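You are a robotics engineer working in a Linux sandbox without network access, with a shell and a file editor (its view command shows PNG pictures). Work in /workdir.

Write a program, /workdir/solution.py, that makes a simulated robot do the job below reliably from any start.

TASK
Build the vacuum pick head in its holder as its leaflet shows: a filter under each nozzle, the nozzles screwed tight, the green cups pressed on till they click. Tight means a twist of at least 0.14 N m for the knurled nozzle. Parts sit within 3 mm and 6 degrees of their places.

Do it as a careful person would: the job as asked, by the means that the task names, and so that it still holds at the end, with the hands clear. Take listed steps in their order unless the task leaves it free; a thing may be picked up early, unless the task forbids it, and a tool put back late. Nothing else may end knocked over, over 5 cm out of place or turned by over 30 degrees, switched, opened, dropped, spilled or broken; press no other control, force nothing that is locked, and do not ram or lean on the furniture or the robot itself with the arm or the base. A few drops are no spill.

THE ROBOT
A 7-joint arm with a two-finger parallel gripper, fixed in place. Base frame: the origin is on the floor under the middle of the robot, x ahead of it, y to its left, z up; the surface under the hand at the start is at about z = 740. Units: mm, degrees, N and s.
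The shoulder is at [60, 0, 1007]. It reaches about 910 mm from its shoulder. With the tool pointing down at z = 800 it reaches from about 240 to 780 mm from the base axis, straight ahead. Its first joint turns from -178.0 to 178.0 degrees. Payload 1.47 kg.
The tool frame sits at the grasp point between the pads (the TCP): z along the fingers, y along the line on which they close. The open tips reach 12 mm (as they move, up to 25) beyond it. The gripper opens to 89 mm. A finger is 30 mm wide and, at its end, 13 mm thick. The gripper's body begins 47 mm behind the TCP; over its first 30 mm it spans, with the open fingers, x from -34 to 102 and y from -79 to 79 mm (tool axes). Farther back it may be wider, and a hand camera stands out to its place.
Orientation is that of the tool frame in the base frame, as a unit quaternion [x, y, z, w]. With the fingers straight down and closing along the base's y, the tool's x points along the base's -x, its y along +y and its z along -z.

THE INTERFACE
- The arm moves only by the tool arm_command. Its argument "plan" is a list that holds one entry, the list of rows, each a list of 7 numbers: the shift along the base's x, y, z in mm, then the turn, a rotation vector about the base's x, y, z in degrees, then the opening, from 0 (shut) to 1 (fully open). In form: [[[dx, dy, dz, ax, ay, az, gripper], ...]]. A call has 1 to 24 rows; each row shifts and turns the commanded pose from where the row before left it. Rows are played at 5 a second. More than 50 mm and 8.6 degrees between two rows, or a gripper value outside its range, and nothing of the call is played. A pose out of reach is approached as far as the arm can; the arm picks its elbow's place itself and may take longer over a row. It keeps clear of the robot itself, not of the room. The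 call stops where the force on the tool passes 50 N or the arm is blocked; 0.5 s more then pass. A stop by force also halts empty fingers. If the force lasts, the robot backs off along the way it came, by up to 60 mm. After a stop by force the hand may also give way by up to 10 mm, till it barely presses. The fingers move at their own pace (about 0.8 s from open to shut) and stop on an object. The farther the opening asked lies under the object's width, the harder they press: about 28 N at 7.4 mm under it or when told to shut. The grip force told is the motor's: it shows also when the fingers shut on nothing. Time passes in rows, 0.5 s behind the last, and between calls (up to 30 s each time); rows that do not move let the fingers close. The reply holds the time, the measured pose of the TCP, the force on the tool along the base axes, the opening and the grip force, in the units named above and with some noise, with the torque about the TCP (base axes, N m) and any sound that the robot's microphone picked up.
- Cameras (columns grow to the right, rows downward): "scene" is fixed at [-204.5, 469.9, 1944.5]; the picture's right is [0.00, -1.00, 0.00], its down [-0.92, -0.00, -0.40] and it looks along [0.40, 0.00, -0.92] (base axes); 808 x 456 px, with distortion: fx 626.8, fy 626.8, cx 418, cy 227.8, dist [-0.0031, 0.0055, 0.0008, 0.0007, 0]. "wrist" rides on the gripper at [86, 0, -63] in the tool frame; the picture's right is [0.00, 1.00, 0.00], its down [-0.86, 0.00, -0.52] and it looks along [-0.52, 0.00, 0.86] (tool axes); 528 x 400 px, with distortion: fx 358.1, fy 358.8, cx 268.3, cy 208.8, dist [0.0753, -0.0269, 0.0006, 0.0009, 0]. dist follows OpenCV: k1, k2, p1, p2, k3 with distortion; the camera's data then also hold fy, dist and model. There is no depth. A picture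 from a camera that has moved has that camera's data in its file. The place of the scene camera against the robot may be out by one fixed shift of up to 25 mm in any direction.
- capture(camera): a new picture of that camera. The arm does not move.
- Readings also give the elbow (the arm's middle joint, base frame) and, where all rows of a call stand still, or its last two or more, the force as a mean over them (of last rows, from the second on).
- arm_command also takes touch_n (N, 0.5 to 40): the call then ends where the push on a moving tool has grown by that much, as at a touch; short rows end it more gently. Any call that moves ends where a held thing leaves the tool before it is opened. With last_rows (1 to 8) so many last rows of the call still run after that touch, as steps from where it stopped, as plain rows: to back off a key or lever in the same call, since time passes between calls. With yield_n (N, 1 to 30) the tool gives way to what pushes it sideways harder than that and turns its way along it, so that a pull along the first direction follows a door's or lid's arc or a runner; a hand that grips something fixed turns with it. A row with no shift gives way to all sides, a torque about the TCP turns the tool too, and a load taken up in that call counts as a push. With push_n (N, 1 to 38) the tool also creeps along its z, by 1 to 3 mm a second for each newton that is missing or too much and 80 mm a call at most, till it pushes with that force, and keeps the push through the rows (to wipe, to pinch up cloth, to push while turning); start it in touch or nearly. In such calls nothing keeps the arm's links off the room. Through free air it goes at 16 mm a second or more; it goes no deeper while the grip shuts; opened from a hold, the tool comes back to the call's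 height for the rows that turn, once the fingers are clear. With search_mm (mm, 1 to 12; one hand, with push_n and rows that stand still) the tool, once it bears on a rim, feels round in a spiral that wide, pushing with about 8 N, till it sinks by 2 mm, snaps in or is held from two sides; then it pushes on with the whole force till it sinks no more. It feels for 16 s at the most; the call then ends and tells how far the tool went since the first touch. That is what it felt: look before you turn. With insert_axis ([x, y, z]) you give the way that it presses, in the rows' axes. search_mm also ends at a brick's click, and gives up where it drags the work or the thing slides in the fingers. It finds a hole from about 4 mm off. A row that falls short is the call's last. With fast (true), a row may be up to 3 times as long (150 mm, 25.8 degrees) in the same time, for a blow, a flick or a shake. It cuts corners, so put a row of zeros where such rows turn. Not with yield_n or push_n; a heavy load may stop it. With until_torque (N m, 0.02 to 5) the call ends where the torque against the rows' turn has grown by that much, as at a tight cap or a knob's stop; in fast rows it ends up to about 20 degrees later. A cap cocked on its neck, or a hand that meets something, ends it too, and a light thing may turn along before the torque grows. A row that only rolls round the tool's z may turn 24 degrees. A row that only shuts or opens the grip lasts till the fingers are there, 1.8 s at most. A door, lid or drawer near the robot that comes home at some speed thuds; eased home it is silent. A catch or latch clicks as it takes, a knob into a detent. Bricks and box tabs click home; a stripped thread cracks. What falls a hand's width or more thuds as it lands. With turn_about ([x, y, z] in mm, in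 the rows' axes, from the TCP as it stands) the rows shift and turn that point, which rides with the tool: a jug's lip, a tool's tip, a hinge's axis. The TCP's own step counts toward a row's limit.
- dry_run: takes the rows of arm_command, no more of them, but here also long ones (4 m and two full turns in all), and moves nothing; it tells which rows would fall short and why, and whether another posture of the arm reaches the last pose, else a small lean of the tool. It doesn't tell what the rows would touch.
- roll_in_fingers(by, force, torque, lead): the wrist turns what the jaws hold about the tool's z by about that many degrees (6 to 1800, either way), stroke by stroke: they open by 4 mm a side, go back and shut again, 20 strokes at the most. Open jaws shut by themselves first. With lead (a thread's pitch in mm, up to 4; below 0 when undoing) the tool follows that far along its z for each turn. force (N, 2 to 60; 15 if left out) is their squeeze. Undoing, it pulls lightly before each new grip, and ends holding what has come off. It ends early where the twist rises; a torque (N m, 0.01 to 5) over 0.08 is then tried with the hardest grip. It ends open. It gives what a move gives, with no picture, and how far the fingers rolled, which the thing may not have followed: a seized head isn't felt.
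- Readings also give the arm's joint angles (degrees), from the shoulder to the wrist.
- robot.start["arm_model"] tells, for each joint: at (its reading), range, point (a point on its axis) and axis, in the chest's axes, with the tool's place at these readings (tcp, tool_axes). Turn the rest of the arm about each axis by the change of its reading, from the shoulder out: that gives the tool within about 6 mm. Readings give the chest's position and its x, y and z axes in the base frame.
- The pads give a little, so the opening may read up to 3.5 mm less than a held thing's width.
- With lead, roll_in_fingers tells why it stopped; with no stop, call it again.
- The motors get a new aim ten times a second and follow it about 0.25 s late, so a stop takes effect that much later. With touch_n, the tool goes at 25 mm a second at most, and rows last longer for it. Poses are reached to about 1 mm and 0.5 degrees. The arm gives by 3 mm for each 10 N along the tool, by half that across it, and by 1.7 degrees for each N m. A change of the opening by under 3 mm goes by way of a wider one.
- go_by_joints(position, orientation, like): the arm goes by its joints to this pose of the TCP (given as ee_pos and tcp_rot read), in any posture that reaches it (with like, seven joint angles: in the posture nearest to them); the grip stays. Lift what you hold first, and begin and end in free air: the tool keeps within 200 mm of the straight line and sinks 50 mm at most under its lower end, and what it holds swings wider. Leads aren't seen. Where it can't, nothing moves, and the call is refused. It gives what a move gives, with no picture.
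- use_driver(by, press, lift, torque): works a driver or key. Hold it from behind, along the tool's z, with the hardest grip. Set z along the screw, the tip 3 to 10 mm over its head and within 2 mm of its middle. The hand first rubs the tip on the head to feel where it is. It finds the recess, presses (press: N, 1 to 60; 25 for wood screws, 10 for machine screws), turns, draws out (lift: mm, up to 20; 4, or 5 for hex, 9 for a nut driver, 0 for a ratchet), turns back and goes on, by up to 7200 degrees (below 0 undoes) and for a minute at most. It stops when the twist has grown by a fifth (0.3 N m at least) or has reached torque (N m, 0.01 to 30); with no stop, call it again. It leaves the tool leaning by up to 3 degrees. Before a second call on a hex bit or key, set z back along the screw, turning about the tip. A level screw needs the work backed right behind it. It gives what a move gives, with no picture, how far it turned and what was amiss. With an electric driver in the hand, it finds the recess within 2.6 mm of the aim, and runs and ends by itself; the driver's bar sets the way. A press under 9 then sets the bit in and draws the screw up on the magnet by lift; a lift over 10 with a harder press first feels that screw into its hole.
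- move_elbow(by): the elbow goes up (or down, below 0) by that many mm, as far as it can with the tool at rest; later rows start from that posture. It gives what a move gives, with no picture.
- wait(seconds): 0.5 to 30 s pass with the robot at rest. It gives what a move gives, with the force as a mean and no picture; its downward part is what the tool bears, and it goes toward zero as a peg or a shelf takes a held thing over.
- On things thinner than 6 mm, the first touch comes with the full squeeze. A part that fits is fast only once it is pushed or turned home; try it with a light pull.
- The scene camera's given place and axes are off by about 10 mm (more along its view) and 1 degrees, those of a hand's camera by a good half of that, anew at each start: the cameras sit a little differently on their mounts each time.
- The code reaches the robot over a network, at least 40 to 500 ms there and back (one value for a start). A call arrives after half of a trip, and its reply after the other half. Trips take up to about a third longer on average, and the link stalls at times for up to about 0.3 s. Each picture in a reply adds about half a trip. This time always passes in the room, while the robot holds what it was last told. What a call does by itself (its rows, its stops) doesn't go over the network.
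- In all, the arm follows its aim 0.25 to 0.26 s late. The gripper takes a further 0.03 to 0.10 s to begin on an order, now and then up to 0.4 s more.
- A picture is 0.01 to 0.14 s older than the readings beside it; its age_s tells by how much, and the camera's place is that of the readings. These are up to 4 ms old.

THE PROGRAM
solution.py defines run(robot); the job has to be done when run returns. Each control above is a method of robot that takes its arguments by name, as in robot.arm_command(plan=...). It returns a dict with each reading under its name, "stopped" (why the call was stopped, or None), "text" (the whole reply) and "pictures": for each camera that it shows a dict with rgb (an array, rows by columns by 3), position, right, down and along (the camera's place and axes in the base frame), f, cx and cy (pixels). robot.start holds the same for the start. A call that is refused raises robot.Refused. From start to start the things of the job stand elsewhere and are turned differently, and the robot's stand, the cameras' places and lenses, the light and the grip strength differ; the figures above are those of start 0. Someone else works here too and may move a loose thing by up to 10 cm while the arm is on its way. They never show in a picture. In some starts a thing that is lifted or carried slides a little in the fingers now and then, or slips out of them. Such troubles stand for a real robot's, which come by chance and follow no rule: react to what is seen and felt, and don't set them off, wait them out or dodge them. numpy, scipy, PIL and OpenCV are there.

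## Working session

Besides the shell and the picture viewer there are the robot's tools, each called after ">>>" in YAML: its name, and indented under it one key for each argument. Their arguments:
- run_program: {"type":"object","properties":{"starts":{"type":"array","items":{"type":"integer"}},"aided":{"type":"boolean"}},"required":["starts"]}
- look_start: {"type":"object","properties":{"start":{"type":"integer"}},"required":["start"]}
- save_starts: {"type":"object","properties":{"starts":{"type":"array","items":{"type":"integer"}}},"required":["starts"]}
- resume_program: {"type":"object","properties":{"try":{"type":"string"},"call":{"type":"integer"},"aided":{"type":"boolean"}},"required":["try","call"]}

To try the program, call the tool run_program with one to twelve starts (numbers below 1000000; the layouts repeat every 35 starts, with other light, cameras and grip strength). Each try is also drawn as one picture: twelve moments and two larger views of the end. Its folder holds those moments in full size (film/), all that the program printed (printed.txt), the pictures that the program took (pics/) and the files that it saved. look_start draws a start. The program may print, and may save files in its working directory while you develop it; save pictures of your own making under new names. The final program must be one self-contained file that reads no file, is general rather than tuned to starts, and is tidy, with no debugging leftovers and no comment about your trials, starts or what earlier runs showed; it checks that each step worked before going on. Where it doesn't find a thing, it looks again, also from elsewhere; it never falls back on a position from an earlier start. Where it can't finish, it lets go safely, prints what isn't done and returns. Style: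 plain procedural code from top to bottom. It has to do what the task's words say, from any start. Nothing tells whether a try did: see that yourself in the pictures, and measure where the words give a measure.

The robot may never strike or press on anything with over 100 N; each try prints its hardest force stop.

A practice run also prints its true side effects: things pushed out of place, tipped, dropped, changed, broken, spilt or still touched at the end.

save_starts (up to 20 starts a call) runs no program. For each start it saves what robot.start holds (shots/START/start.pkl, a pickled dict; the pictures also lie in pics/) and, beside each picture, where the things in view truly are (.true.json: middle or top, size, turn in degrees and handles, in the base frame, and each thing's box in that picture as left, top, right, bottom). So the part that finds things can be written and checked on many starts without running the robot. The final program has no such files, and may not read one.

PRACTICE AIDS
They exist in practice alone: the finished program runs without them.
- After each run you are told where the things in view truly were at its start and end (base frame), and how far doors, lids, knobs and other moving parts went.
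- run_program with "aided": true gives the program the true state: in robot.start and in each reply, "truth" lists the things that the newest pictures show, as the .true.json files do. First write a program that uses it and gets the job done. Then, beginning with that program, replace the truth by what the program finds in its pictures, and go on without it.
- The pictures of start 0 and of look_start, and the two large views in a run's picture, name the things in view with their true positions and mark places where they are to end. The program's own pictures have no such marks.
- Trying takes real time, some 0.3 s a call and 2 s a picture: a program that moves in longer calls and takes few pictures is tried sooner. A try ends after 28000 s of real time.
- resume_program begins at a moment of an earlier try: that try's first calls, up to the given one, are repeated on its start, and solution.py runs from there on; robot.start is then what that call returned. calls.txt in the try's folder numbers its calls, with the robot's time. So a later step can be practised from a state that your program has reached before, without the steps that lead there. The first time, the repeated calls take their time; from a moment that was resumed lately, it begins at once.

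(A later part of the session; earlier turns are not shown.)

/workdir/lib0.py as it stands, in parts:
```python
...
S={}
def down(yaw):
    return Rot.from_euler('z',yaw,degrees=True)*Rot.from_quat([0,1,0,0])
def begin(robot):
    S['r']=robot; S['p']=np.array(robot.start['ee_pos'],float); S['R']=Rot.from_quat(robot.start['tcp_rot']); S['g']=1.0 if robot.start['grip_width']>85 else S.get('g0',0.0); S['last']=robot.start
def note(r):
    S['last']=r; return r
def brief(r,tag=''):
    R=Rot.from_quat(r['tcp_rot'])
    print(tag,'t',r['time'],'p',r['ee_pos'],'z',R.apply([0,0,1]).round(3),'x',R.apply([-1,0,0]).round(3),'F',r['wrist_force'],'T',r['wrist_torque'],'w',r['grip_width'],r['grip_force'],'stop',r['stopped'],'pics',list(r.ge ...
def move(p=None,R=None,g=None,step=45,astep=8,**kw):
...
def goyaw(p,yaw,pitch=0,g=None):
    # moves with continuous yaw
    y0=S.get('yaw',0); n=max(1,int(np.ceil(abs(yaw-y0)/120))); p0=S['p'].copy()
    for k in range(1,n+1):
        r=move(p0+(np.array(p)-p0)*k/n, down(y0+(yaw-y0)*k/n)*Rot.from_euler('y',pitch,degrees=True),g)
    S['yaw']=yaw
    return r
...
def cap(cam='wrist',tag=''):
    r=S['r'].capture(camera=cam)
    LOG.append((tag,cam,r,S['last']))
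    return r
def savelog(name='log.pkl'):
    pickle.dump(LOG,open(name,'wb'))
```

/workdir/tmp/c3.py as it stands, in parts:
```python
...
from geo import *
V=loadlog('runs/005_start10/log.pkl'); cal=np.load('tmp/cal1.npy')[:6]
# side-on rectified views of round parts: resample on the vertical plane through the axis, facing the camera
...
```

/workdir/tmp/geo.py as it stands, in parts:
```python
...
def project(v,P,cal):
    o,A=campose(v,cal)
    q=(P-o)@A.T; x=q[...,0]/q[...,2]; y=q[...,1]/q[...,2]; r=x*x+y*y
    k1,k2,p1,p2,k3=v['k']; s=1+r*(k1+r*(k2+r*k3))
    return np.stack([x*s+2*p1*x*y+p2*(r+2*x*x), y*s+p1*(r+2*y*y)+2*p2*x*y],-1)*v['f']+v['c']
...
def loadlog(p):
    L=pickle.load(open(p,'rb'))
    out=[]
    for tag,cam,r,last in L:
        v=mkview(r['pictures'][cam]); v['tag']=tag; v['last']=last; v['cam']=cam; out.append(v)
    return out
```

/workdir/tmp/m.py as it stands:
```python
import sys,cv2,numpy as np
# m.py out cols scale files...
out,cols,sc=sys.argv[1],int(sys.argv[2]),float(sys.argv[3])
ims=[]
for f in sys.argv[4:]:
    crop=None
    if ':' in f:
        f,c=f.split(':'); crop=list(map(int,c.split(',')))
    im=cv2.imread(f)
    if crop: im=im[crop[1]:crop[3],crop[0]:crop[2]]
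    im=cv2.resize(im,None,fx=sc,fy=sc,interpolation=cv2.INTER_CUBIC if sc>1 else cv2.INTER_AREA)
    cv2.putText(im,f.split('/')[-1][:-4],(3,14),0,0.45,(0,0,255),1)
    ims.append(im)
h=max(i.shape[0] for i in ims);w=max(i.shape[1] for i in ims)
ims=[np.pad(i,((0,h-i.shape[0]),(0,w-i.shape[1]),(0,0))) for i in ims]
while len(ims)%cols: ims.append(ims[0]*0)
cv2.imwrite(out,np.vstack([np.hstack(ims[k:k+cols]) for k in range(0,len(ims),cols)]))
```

View /workdir/tmp/a.png

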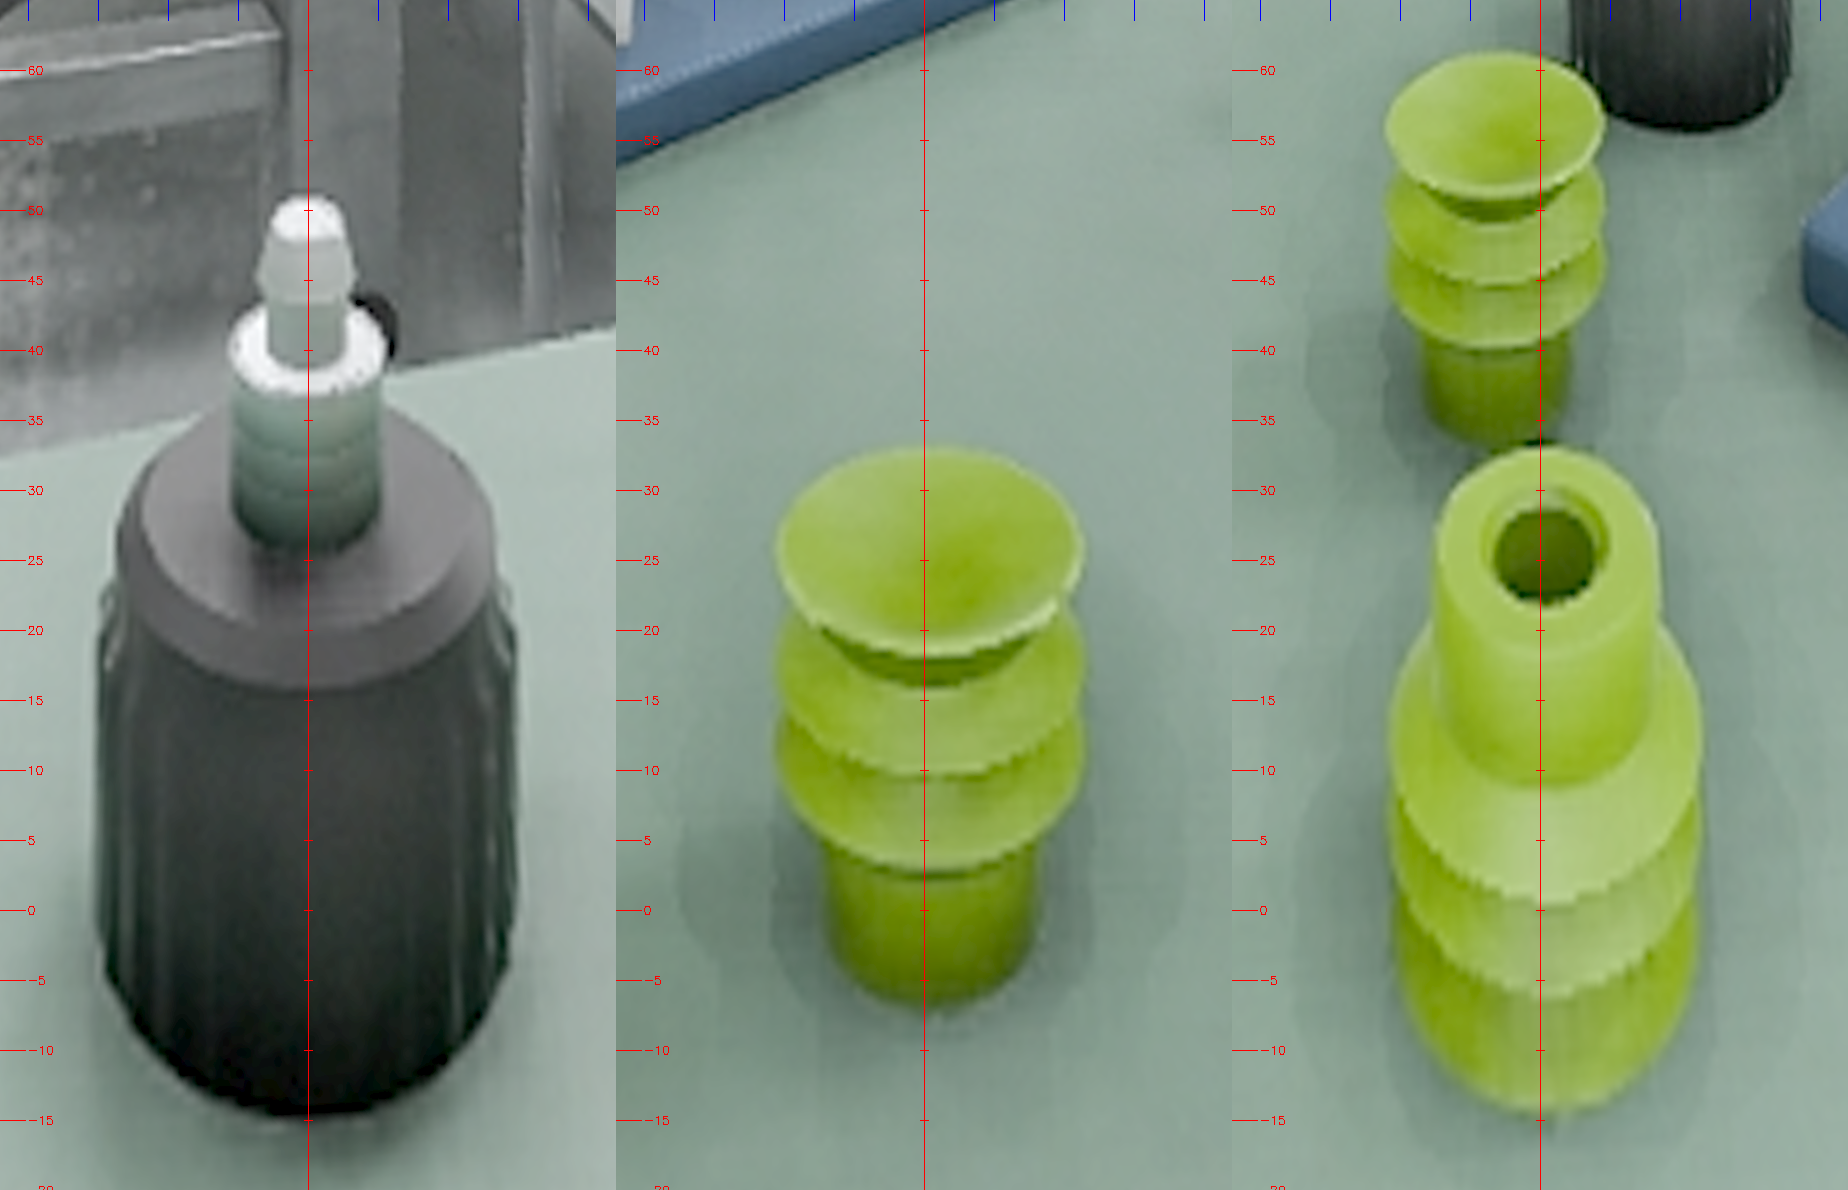

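View /workdir/tmp/b.png

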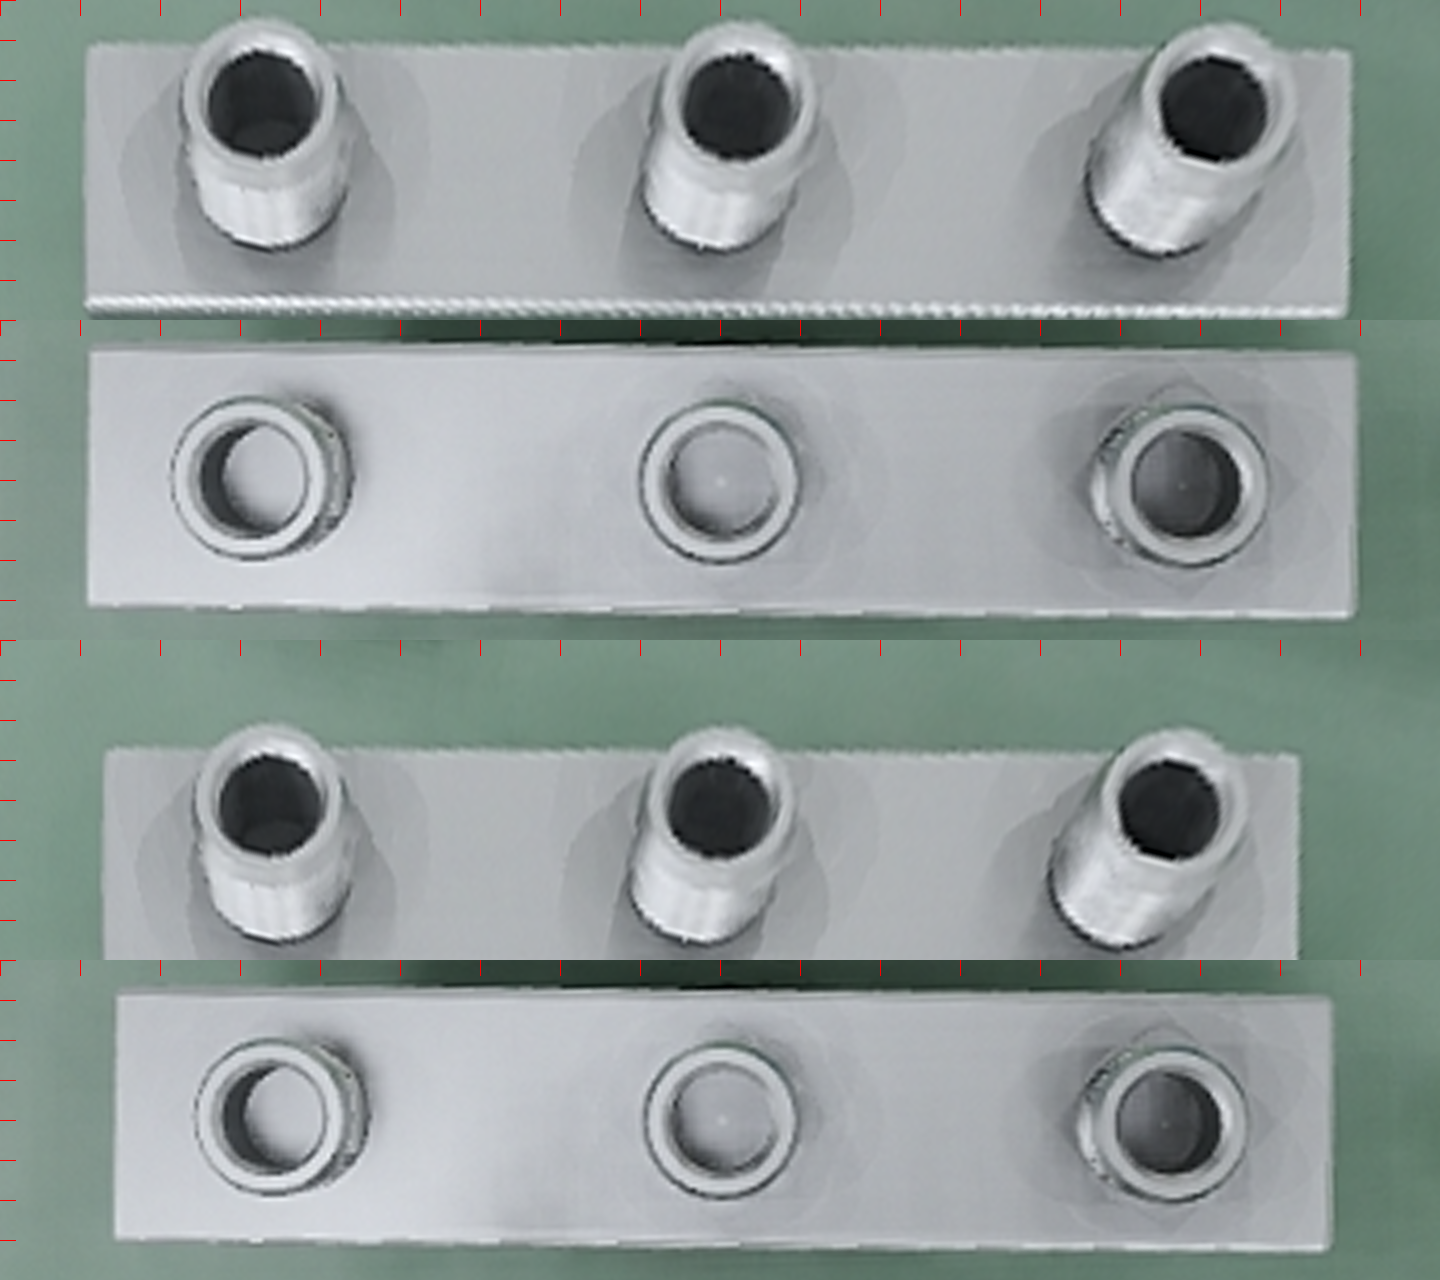

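```bash
cd /workdir; cat > tmp/c4.py <<'E'
import sys; sys.path.insert(0,'tmp')
from geo import *
V=loadlog('runs/005_start10/log.pkl'); cal=np.load('tmp/cal1.npy')[:6]
ims=[];sc=7
for v in [V[12]]+V[24:27]:
    w=v['last']['grip_width']
    R=Rot.from_quat(v['last']['tcp_rot']); p=np.array(v['last']['ee_pos'])
    row=[]
    for s in(-1,1):
        a,b=np.meshgrid(np.arange(-25,25,1/sc),np.arange(-25,35,1/sc))
        P=R.apply(np.stack([a,a*0+s*w/2,b],-1).reshape(-1,3)).reshape(*a.shape,3)+p
        q=project(v,P,cal).astype(np.float32)
        im=cv2.remap(v['rgb'][:,:,::-1],q[...,0],q[...,1],cv2.INTER_CUBIC); im=(255*(im/255.)**0.45).astype(np.uint8)
        for x in range(-25,25,5): cv2.line(im,((x+25)*sc,0),((x+25)*sc,420 if x==0 else 10),(0,0,255),1)
        for y in range(-25,35,5): cv2.line(im,(0,(y+25)*sc),(350 if y==0 else 10,(y+25)*sc),(0,0,255),1); cv2.putText(im,str(y),(12,(y+25)*sc+4),0,.4,(0,0,255))
        cv2.putText(im,str(w),(250,30),0,.7,(0,0,255))
        row.append(im)
    ims.append(np.vstack(row))
cv2.imwrite('tmp/a.png',np.hstack(ims))
E
python3 tmp/c4.py; python3 tmp/m.py tmp/b.png 2 4 shots/13/pics/000_scene.png:340,40,540,240 shots/11/pics/000_scene.png:608,200,808,400 shots/14/pics/000_scene.png:300,0,500,200 shots/4/pics/000_scene.png:608,70,808,270
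```

```text
(no output)
```

View /workdir/tmp/a.png

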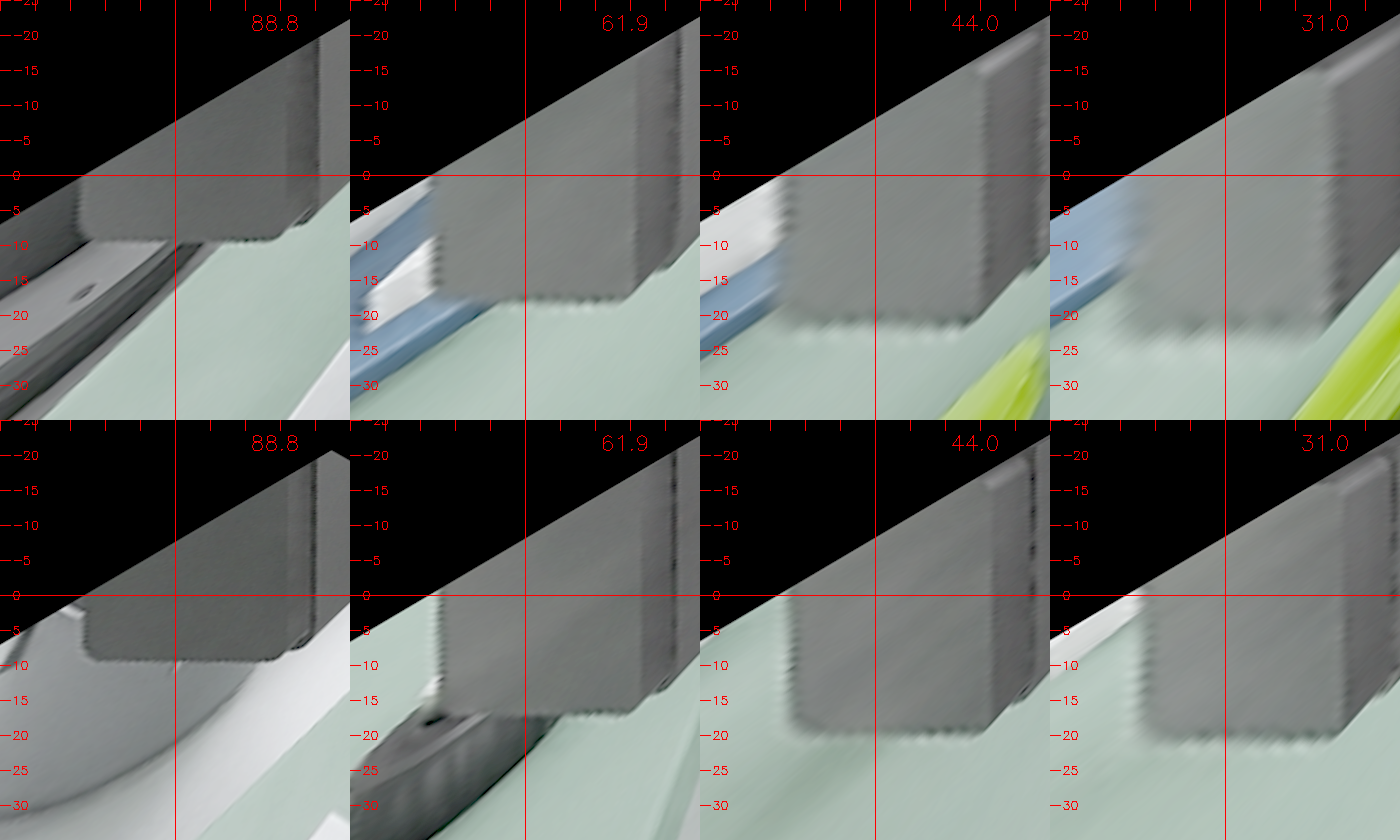

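View /workdir/tmp/b.png

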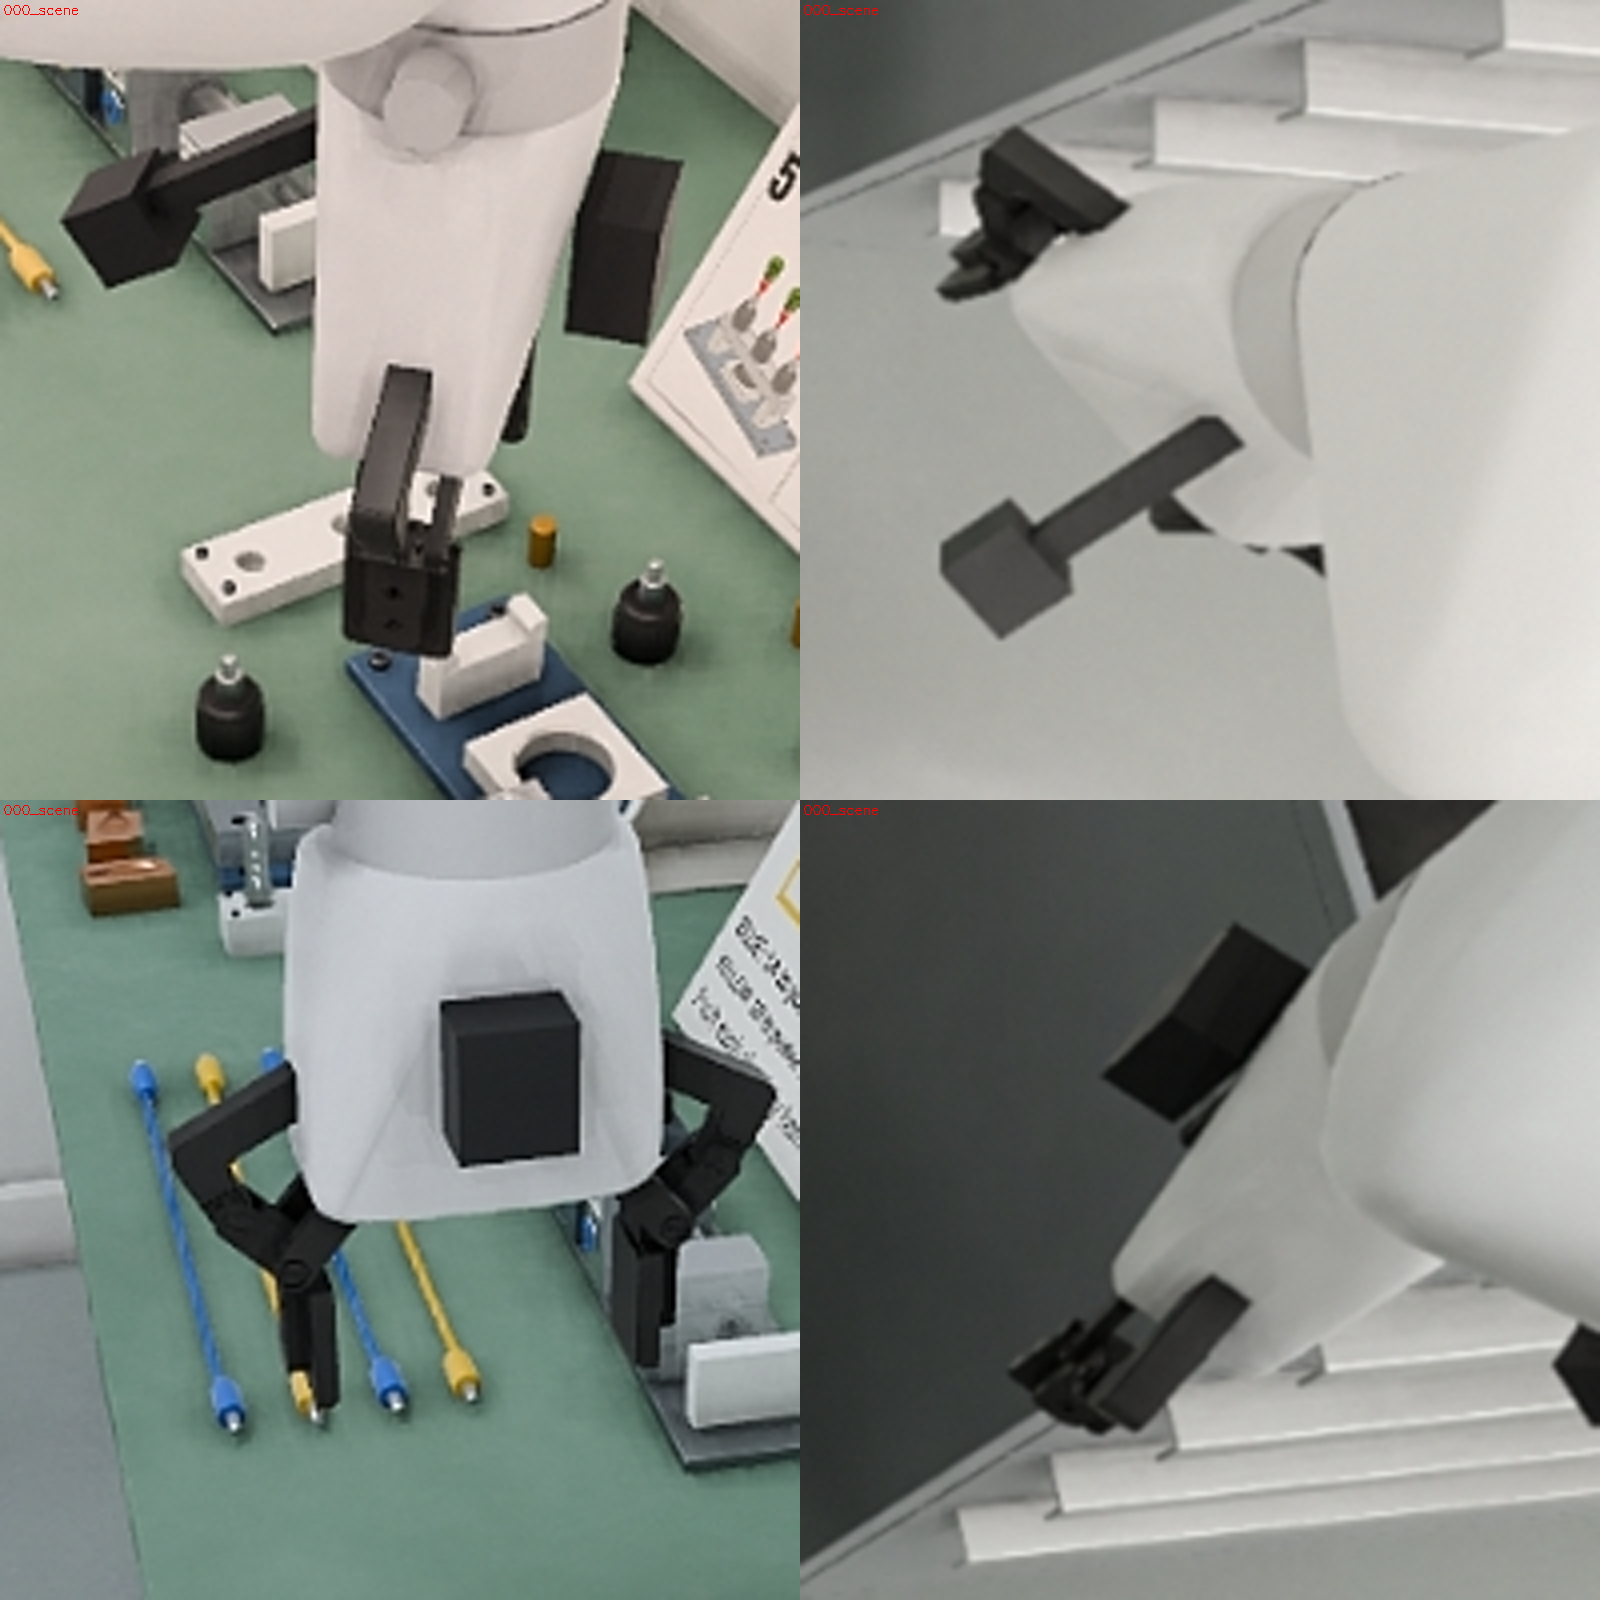

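```bash
cd /workdir; cat > solution.py <<'E'
import sys; sys.path.insert(0,'/workdir')
exec(open('/workdir/lib0.py').read())
def txt(r): print('   ',' | '.join(l for l in r['text'].split('\n') if not l.startswith(('chest','elbow','joint','tcp_rot'))))
def run(robot):
    begin(robot)
    r=goyaw([420,180,800],-135,g=0.0); print('want',S['p']); brief(r)
    for i in range(4): brief(robot.wait(seconds=0.5))
    for k in range(3):
        r=move(S['p']+[0,0,-3]); print('want',S['p']); brief(r); brief(robot.wait(seconds=0.5))
    for g in (0,0.24,0.35,0.5,1.0):
        r=move([420,180,772 if g<1 else 760],g=g); r=move()
        r=move(S['p']+[0,0,-15],step=1,touch_n=3); txt(r)
        r=robot.wait(seconds=1); txt(r)
        r=move(S['p']+[0,0,10]); print('want',S['p']); brief(r)
    H=np.array([533.43,250.8,0]); ex=np.array([np.cos(np.radians(-44.96)),np.sin(np.radians(-44.96)),0]); ey=np.array([-ex[1],ex[0],0])
    move(S['p']+[0,0,80],g=0)
    for q,z in ((H+ey*25,765),(H+ex*66.4+ey*22,787.5),(H+ex*95,750)):
        move(q+[0,0,840]); move(q+[0,0,z+30])
        r=move(S['p']+[0,0,-12],step=1,touch_n=3); txt(r)
        r=robot.wait(seconds=1); txt(r)
        move(q+[0,0,840])
    # body
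    B=np.array([544,21,0.])
    goyaw(B+[0,0,860],126-180,g=0.62)
    cap()
    move(B+[0,0,795]); r=move(); txt(r)
    r=move(g=0.0); txt(r); cap()
    r=move(B+[0,0,860]); txt(r); txt(robot.wait(seconds=1)); cap()
    goyaw(H+[0,0,860],-44.96); cap()
    r=move(H+[0,0,828]); txt(r)
    r=move(H+[0,0,800],step=2,touch_n=6); txt(r)
    txt(robot.wait(seconds=1))
    r=move(g=0.62); txt(r)
    r=move(H+[0,0,900]); cap()
    savelog()
E
```

```text
(no output)
```

>>> run_program:
  starts: [10]

```text
start 10: the program ran to its end; ended at 117 s after 70 calls; force stops 0; side effects: none; picture: runs/006_start10/film.png
truly, at the start (base frame, mm): pick head body middle [544.0, 21.0, 769.0], turned 126.0 degrees; bronze filter middle [395.0, 247.0, 752.0], turned -168.0 degrees; bronze filter middle [594.0, 301.0, 752.0], turned -46.0 degrees; bronze filter middle [590.0, 403.0, 752.0], turned 100.0 degrees; knurled nozzle middle [648.0, 245.0, 764.0], turned 49.0 degrees; suction cup middle [673.0, 195.0, 753.0], turned 31.0 degrees; knurled nozzle middle [337.0, 219.0, 764.0], turned -51.0 degrees; suction cup middle [455.0, 125.0, 753.0], turned 66.0 degrees; knurled nozzle middle [618.0, 334.0, 764.0], turned -43.0 degrees; suction cup middle [670.0, 150.0, 753.0], turned -17.0 degrees; pick head leaflet middle [727.0, 444.0, 873.0], turned -45.0 degrees
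truly, at the end (base frame, mm): pick head body middle [534.0, 251.0, 779.0], turned 135.0 degrees; bronze filter middle [594.0, 301.0, 752.0], turned -46.0 degrees; bronze filter middle [590.0, 403.0, 752.0], turned 100.0 degrees; knurled nozzle middle [648.0, 245.0, 764.0], turned 49.0 degrees; suction cup middle [673.0, 195.0, 753.0], turned 31.0 degrees; suction cup middle [458.0, 122.0, 753.0], turned 65.0 degrees; knurled nozzle middle [618.0, 334.0, 764.0], turned -43.0 degrees; suction cup middle [670.0, 150.0, 753.0], turned -17.0 degrees; pick head leaflet middle [727.0, 444.0, 873.0], turned -45.0 degrees
 ee_pos: [595.9, 219.9, 811.2] | wrist_force: [-0.2, 0.4, 0.0] | wrist_torque: [-0.02, 0.01, 0.02] | grip_width: 0.0 | grip_force: 22.5 | stopped in row 10: the force on the tool changed by as much as was asked; the commanded pose now lies on the row's line, as far along as the tool got
    time: 77.2 | ee_pos: [596.0, 219.9, 811.2] | wrist_force: [0.4, 1.2, 0.6] | mean force: [-0.1, 0.09, 0.1] | wrist_torque: [-0.02, 0.01, 0.0] | grip_width: 0.0 | grip_force: 22.6
    time: 85.1 | ee_pos: [600.5, 183.5, 774.4] | wrist_force: [0.0, 0.1, 1.4] | wrist_torque: [0.01, 0.02, 0.0] | grip_width: 0.0 | grip_force: 22.9 | stopped in row 9: the force on the tool changed by as much as was asked; the commanded pose now lies on the row's line, as far along as the tool got
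    time: 87.0 | ee_pos: [600.7, 183.5, 774.4] | wrist_force: [0.4, -0.5, 0.4] | mean force: [-0.08, -0.15, 0.09] | wrist_torque: [0.03, 0.0, 0.0] | grip_width: 0.0 | grip_force: 22.7
    time: 95.2 | ee_pos: [543.5, 21.4, 793.2] | wrist_force: [0.9, 0.6, -0.9] | mean force: [-0.03, -0.11, 0.08] | wrist_torque: [-0.01, -0.03, 0.02] | grip_width: 54.9 | grip_force: 0.0
    time: 97.2 | ee_pos: [543.6, 21.5, 793.3] | wrist_force: [0.2, 0.0, -0.2] | mean force: [-0.03, 0.04, 0.02] | wrist_torque: [-0.02, -0.04, 0.03] | grip_width: 33.8 | grip_force: 27.4
    time: 99.2 | ee_pos: [542.6, 20.9, 857.8] | wrist_force: [0.1, 0.6, -2.4] | wrist_torque: [-0.02, -0.03, -0.03] | grip_width: 33.8 | grip_force: 27.6
    time: 101.0 | ee_pos: [544.0, 21.1, 859.0] | wrist_force: [0.5, -0.1, -3.3] | mean force: [-0.19, 0.09, -3.42] | wrist_torque: [0.01, 0.03, 0.0] | grip_width: 33.8 | grip_force: 27.3
    time: 106.1 | ee_pos: [533.8, 252.1, 828.3] | wrist_force: [0.4, 0.1, -3.7] | wrist_torque: [0.0, -0.01, 0.0] | grip_width: 33.8 | grip_force: 27.3
    time: 110.1 | ee_pos: [533.9, 251.1, 803.2] | wrist_force: [0.0, 0.2, -2.6] | wrist_torque: [0.02, 0.02, 0.04] | grip_width: 33.8 | grip_force: 28.2 | stopped in row 14: the force on the tool changed by as much as was asked; the commanded pose now lies on the row's line, as far along as the tool got
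    time: 112.0 | ee_pos: [533.9, 251.1, 803.2] | wrist_force: [-0.8, 0.8, -2.2] | mean force: [0.14, -0.17, -3.0] | wrist_torque: [0.0, 0.0, -0.01] | grip_width: 33.8 | grip_force: 28.0
    time: 114.3 | ee_pos: [532.7, 251.0, 802.0] | wrist_force: [0.1, 0.6, -0.7] | mean force: [-0.02, 0.06, -0.16] | wrist_torque: [-0.01, 0.0, 0.02] | grip_width: 55.8 | grip_force: 0.1
```

```bash
cd /workdir; cat runs/006_start10/printed.txt | cut -c1-330; F=($(ls runs/006_start10/pics/*wrist.png)); python3 tmp/m.py tmp/a.png 3 1 ${F[@]:1:9}
```

```text
want [420. 180. 800.]
 t 5.2 p [420.5, 179.1, 800.3] z [ 0.004 -0.005 -1.   ] x [-0.71  -0.704  0.   ] F [-0.7, 0.6, 0.8] T [-0.01, 0.01, 0.01] w 0.0 19.5 stop None pics []
 t 6.5 p [420.2, 179.3, 800.4] z [ 0.003 -0.003 -1.   ] x [-0.707 -0.707 -0.   ] F [0.5, -0.4, 0.4] T [-0.01, -0.01, -0.01] w 0.0 19.1 stop None pics []
 t 8.0 p [420.2, 179.3, 800.4] z [ 0.003 -0.003 -1.   ] x [-0.707 -0.707 -0.   ] F [0.8, 0.3, -0.6] T [-0.01, 0.04, -0.01] w 0.0 19.0 stop None pics []
 t 9.5 p [420.2, 179.3, 800.4] z [ 0.003 -0.003 -1.   ] x [-0.707 -0.707 -0.   ] F [0.4, 0.3, -0.1] T [-0.02, -0.02, 0.0] w 0.0 19.5 stop None pics []
 t 10.9 p [420.2, 179.3, 800.4] z [ 0.003 -0.003 -1.   ] x [-0.707 -0.707 -0.   ] F [0.5, -0.8, -0.1] T [-0.03, -0.01, -0.02] w 0.0 19.1 stop None pics []
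want [420. 180. 797.]
 t 12.0 p [420.1, 179.3, 796.9] z [ 0.003 -0.003 -1.   ] x [-0.707 -0.707 -0.   ] F [-0.3, 0.4, -0.9] T [0.03, 0.02, 0.01] w 0.0 18.4 stop None pics []
 t 13.5 p [420.3, 179.3, 797.2] z [ 0.003 -0.003 -1.   ] x [-0.707 -0.707 -0.   ] F [-0.3, -0.1, -0.2] T [-0.02, 0.0, 0.0] w 0.0 19.5 stop None pics []
want [420. 180. 794.]
 t 14.6 p [420.5, 179.4, 793.8] z [ 0.003 -0.003 -1.   ] x [-0.707 -0.707 -0.   ] F [-0.2, 1.0, 0.5] T [0.0, 0.02, 0.02] w 0.0 19.5 stop None pics []
 t 16.0 p [420.5, 179.5, 793.9] z [ 0.003 -0.003 -1.   ] x [-0.707 -0.707 -0.   ] F [-0.8, -0.1, 0.7] T [0.02, 0.0, -0.05] w 0.0 19.0 stop None pics []
want [420. 180. 791.]
 t 17.2 p [420.5, 179.4, 791.0] z [ 0.003 -0.003 -1.   ] x [-0.707 -0.707 -0.   ] F [0.0, 0.9, -0.6] T [0.0, 0.03, -0.04] w 0.0 19.3 stop None pics []
 t 18.5 p [420.4, 179.4, 791.1] z [ 0.003 -0.003 -1.   ] x [-0.707 -0.707 -0.   ] F [0.6, -0.4, 0.5] T [0.0, -0.03, 0.01] w 0.0 19.4 stop None pics []
    time: 23.5 | ee_pos: [420.2, 178.8, 764.5] | wrist_force: [-0.1, -0.3, 0.0] | wrist_torque: [-0.01, 0.0, 0.01] | grip_width: 0.0 | grip_force: 19.2 | stopped in row 10: the force on the tool changed by as much as was asked; the commanded pose now lies on the row's line, as far along as the tool got
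    time: 25.4 | ee_pos: [420.2, 178.8, 764.5] | wrist_force: [-0.6, 0.2, 0.9] | mean force: [-0.04, -0.18, 0.1] | wrist_torque: [0.04, 0.02, -0.01] | grip_width: 0.0 | grip_force: 18.8
want [420.2 178.8 774.5]
 t 26.4 p [419.8, 179.9, 774.0] z [ 0.003 -0.003 -1.   ] x [-0.707 -0.707 -0.   ] F [-0.2, 0.5, 0.0] T [0.02, -0.03, 0.02] w 0.0 19.2 stop None pics []
    time: 31.3 | ee_pos: [419.7, 180.9, 765.2] | wrist_force: [0.0, 0.4, -0.2] | wrist_torque: [0.02, 0.03, -0.02] | grip_width: 21.0 | grip_force: 0.0 | stopped in row 8: the force on the tool changed by as much as was asked; the commanded pose now lies on the row's line, as far along as the tool got
    time: 33.1 | ee_pos: [419.8, 180.8, 765.2] | wrist_force: [-0.4, 0.1, 0.8] | mean force: [-0.02, -0.1, 0.5] | wrist_torque: [-0.01, 0.04, -0.06] | grip_width: 21.0 | grip_force: 0.0
want [419.7 180.9 775.2]
 t 34.2 p [420.4, 180.7, 775.2] z [ 0.003 -0.003 -1.   ] x [-0.707 -0.707 -0.   ] F [-0.1, 1.0, 0.5] T [0.01, 0.02, 0.0] w 21.0 0.1 stop None pics []
    time: 39.2 | ee_pos: [420.4, 180.3, 765.0] | wrist_force: [0.4, -0.2, 1.0] | wrist_torque: [0.02, 0.03, 0.05] | grip_width: 30.9 | grip_force: 0.1 | stopped in row 9: the force on the tool changed by as much as was asked; the commanded pose now lies on the row's line, as far along as the tool got
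    time: 41.1 | ee_pos: [420.5, 180.3, 765.0] | wrist_force: [-0.4, -0.5, 0.2] | mean force: [0.11, 0.26, 0.18] | wrist_torque: [-0.01, -0.02, 0.01] | grip_width: 30.9 | grip_force: 0.0
want [420.4 180.3 775. ]
 t 42.2 p [420.2, 180.0, 774.1] z [ 0.003 -0.003 -1.   ] x [-0.707 -0.707 -0.   ] F [-0.7, 0.1, 0.7] T [0.0, -0.04, 0.0] w 30.9 0.1 stop None pics []
    time: 47.8 | ee_pos: [420.2, 179.8, 763.8] | wrist_force: [0.7, 0.1, 0.7] | wrist_torque: [0.0, 0.05, -0.01] | grip_width: 44.0 | grip_force: 0.1 | stopped in row 11: the force on the tool changed by as much as was asked; the commanded pose now lies on the row's line, as far along as the tool got
    time: 49.7 | ee_pos: [420.1, 179.8, 763.8] | wrist_force: [-0.3, -0.1, -0.1] | mean force: [0.02, -0.02, 0.24] | wrist_torque: [0.0, -0.03, -0.02] | grip_width: 44.0 | grip_force: 0.1
want [420.2 179.8 773.8]
 t 50.8 p [419.7, 179.6, 774.1] z [ 0.003 -0.003 -1.   ] x [-0.707 -0.707 -0.   ] F [-0.2, -0.2, -0.5] T [-0.01, 0.0, -0.02] w 44.0 0.0 stop None pics []
    time: 56.4 | ee_pos: [420.3, 179.8, 752.4] | wrist_force: [-0.7, 0.5, 1.5] | wrist_torque: [0.03, 0.02, -0.03] | grip_width: 88.9 | grip_force: 0.7 | stopped in row 10: the force on the tool changed by as much as was asked; the commanded pose now lies on the row's line, as far along as the tool got
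    time: 58.4 | ee_pos: [420.2, 179.7, 752.5] | wrist_force: [-0.1, 0.7, -0.4] | mean force: [0.08, -0.12, 0.36] | wrist_torque: [-0.02, -0.01, 0.0] | grip_width: 88.9 | grip_force: 0.1
want [420.3 179.8 762.4]
 t 59.5 p [419.8, 179.1, 762.6] z [ 0.003 -0.003 -1.   ] x [-0.707 -0.707 -0.   ] F [-0.8, 0.2, 0.2] T [0.04, 0.01, -0.01] w 88.9 0.0 stop None pics []
    time: 66.8 | ee_pos: [550.6, 268.2, 788.5] | wrist_force: [0.3, -0.4, 0.1] | wrist_torque: [0.01, 0.01, 0.01] | grip_width: 0.0 | grip_force: 22.4 | stopped in row 10: the force on the tool changed by as much as was asked; the commanded pose now lies on the row's line, as far along as the tool got
    time: 68.7 | ee_pos: [550.7, 268.2, 788.5] | wrist_force: [0.4, 0.7, 0.2] | mean force: [-0.2, -0.29, 0.27] | wrist_torque: [0.01, 0.0, 0.02] | grip_width: 0.0 | grip_force: 23.3
    time: 75.4 | ee_pos: [595.9, 219.9, 811.2] | wrist_force: [-0.2, 0.4, 0.0] | wrist_torque: [-0.02, 0.01, 0.02] | grip_width: 0.0 | grip_force: 22.5 | stopped in row 10: the force on the tool changed by as much as was asked; the commanded pose now lies on the row's line, as far along as the tool got
    time: 77.2 | ee_pos: [596.0, 219.9, 811.2] | wrist_force: [0.4, 1.2, 0.6] | mean force: [-0.1, 0.09, 0.1] | wrist_torque: [-0.02, 0.01, 0.0] | grip_width: 0.0 | grip_force: 22.6
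    time: 85.1 | ee_pos: [600.5, 183.5, 774.4] | wrist_force: [0.0, 0.1, 1.4] | wrist_torque: [0.01, 0.02, 0.0] | grip_width: 0.0 | grip_force: 22.9 | stopped in row 9: the force on the tool changed by as much as was asked; the commanded pose now lies on the row's line, as far along as the tool got
    time: 87.0 | ee_pos: [600.7, 183.5, 774.4] | wrist_force: [0.4, -0.5, 0.4] | mean force: [-0.08, -0.15, 0.09] | wrist_torque: [0.03, 0.0, 0.0] | grip_width: 0.0 | grip_force: 22.7
    time: 95.2 | ee_pos: [543.5, 21.4, 793.2] | wrist_force: [0.9, 0.6, -0.9] | mean force: [-0.03, -0.11, 0.08] | wrist_torque: [-0.01, -0.03, 0.02] | grip_width: 54.9 | grip_force: 0.0
    time: 97.2 | ee_pos: [543.6, 21.5, 793.3] | wrist_force: [0.2, 0.0, -0.2] | mean force: [-0.03, 0.04, 0.02] | wrist_torque: [-0.02, -0.04, 0.03] | grip_width: 33.8 | grip_force: 27.4
    time: 99.2 | ee_pos: [542.6, 20.9, 857.8] | wrist_force: [0.1, 0.6, -2.4] | wrist_torque: [-0.02, -0.03, -0.03] | grip_width: 33.8 | grip_force: 27.6
    time: 101.0 | ee_pos: [544.0, 21.1, 859.0] | wrist_force: [0.5, -0.1, -3.3] | mean force: [-0.19, 0.09, -3.42] | wrist_torque: [0.01, 0.03, 0.0] | grip_width: 33.8 | grip_force: 27.3
    time: 106.1 | ee_pos: [533.8, 252.1, 828.3] | wrist_force: [0.4, 0.1, -3.7] | wrist_torque: [0.0, -0.01, 0.0] | grip_width: 33.8 | grip_force: 27.3
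    time: 110.1 | ee_pos: [533.9, 251.1, 803.2] | wrist_force: [0.0, 0.2, -2.6] | wrist_torque: [0.02, 0.02, 0.04] | grip_width: 33.8 | grip_force: 28.2 | stopped in row 14: the force on the tool changed by as much as was asked; the commanded pose now lies on the row's line, as far along as the tool got
    time: 112.0 | ee_pos: [533.9, 251.1, 803.2] | wrist_force: [-0.8, 0.8, -2.2] | mean force: [0.14, -0.17, -3.0] | wrist_torque: [0.0, 0.0, -0.01] | grip_width: 33.8 | grip_force: 28.0
    time: 114.3 | ee_pos: [532.7, 251.0, 802.0] | wrist_force: [0.1, 0.6, -0.7] | mean force: [-0.02, 0.06, -0.16] | wrist_torque: [-0.01, 0.0, 0.02] | grip_width: 55.8 | grip_force: 0.1
```

View /workdir/tmp/a.png

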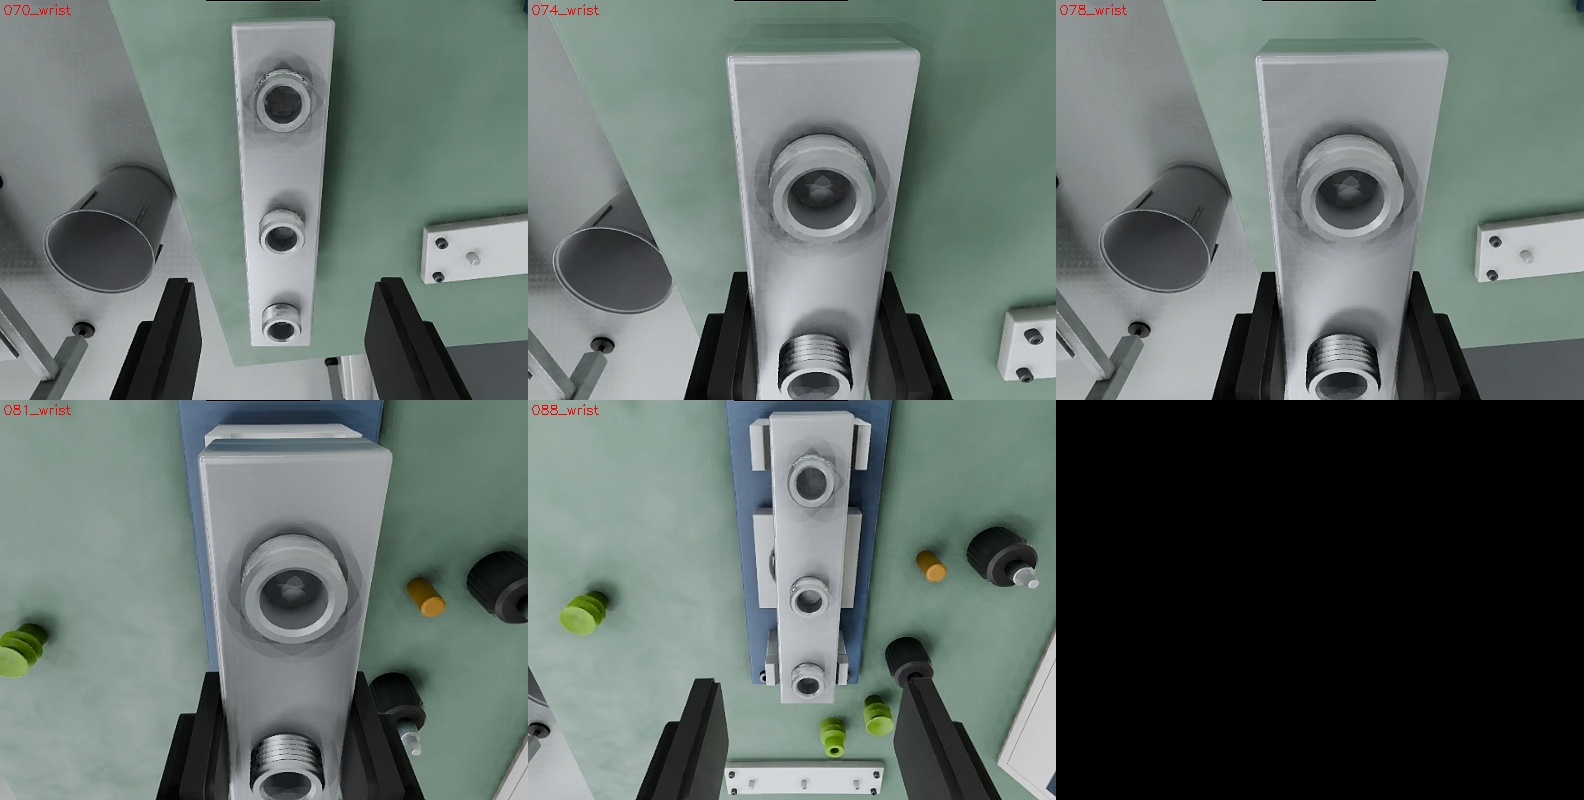

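```bash
cd /workdir; cat >> lib0.py <<'E'
def txt(r,tag=''): print('   ',tag,' | '.join(l for l in r['text'].split('\n') if not l.startswith(('chest','elbow','joint','tcp_rot'))).replace('wrist_','').replace('the force on the tool changed by as much as was asked; the commanded pose now lies on the row\'s line, as far along as the tool got','TOUCH'))
def sync():
    r=S['last']; S['p']=np.array(r['ee_pos'],float); S['R']=Rot.from_quat(r['tcp_rot'])
def servo(p,yaw,pitch=0,n=4):
    R=down(yaw)*Rot.from_euler('y',pitch,degrees=True)
    for i in range(n):
        sync()
        e=np.linalg.norm(S['p']-p); a=np.degrees((R*S['R'].inv()).magnitude())
        print('     servo',(S['p']-p).round(1),round(a,2))
        if e<0.3 and a<0.2: break
        move(p,R)
    sync()
E
cat > solution.py <<'E'
import sys; sys.path.insert(0,'/workdir')
exec(open('/workdir/lib0.py').read())
def run(robot):
    S['g0']=0.62
    begin(robot); S['yaw']=-45
    H=np.array([533.43,250.8,0]); ex=np.array([np.cos(np.radians(-44.96)),np.sin(np.radians(-44.96)),0]); ey=np.array([-ex[1],ex[0],0])
    Z=np.array([0,0,1.])
    F=np.array([395,247,0.])
    goyaw(F+Z*900,-135,g=0.3); move(F+Z*820); cap(tag='pre'); servo(F+Z*779,-135)
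    txt(move(g=0)); cap(tag='held')
    move(F+Z*870); goyaw(H+Z*870,-135); servo(H+Z*851,-135); cap(tag='over')
    txt(move(H+Z*828,step=1,touch_n=3),'ins'); txt(note(robot.wait(seconds=0.5))); cap()
    txt(move(g=0.25)); move(H+Z*890); cap()
    N=np.array([337,219,0.])
    goyaw(N+Z*890,-135,g=0.5); move(N+Z*830); cap(tag='pre'); servo(N+Z*772,-135)
    txt(move(g=0)); cap(tag='held')
    move(N+Z*880); txt(note(robot.wait(seconds=1))); goyaw(H+Z*880,-135); servo(H+Z*860,-135); cap(tag='over')
    txt(move(H+Z*828,step=1.5,touch_n=3),'ins'); txt(note(robot.wait(seconds=0.5))); cap()
    for k in range(3):
        r=note(robot.roll_in_fingers(by=180,force=15,torque=0.2,lead=1.5)); txt(r); print(r['joint angles']); cap()
    savelog()
E
```

```text
(no output)
```

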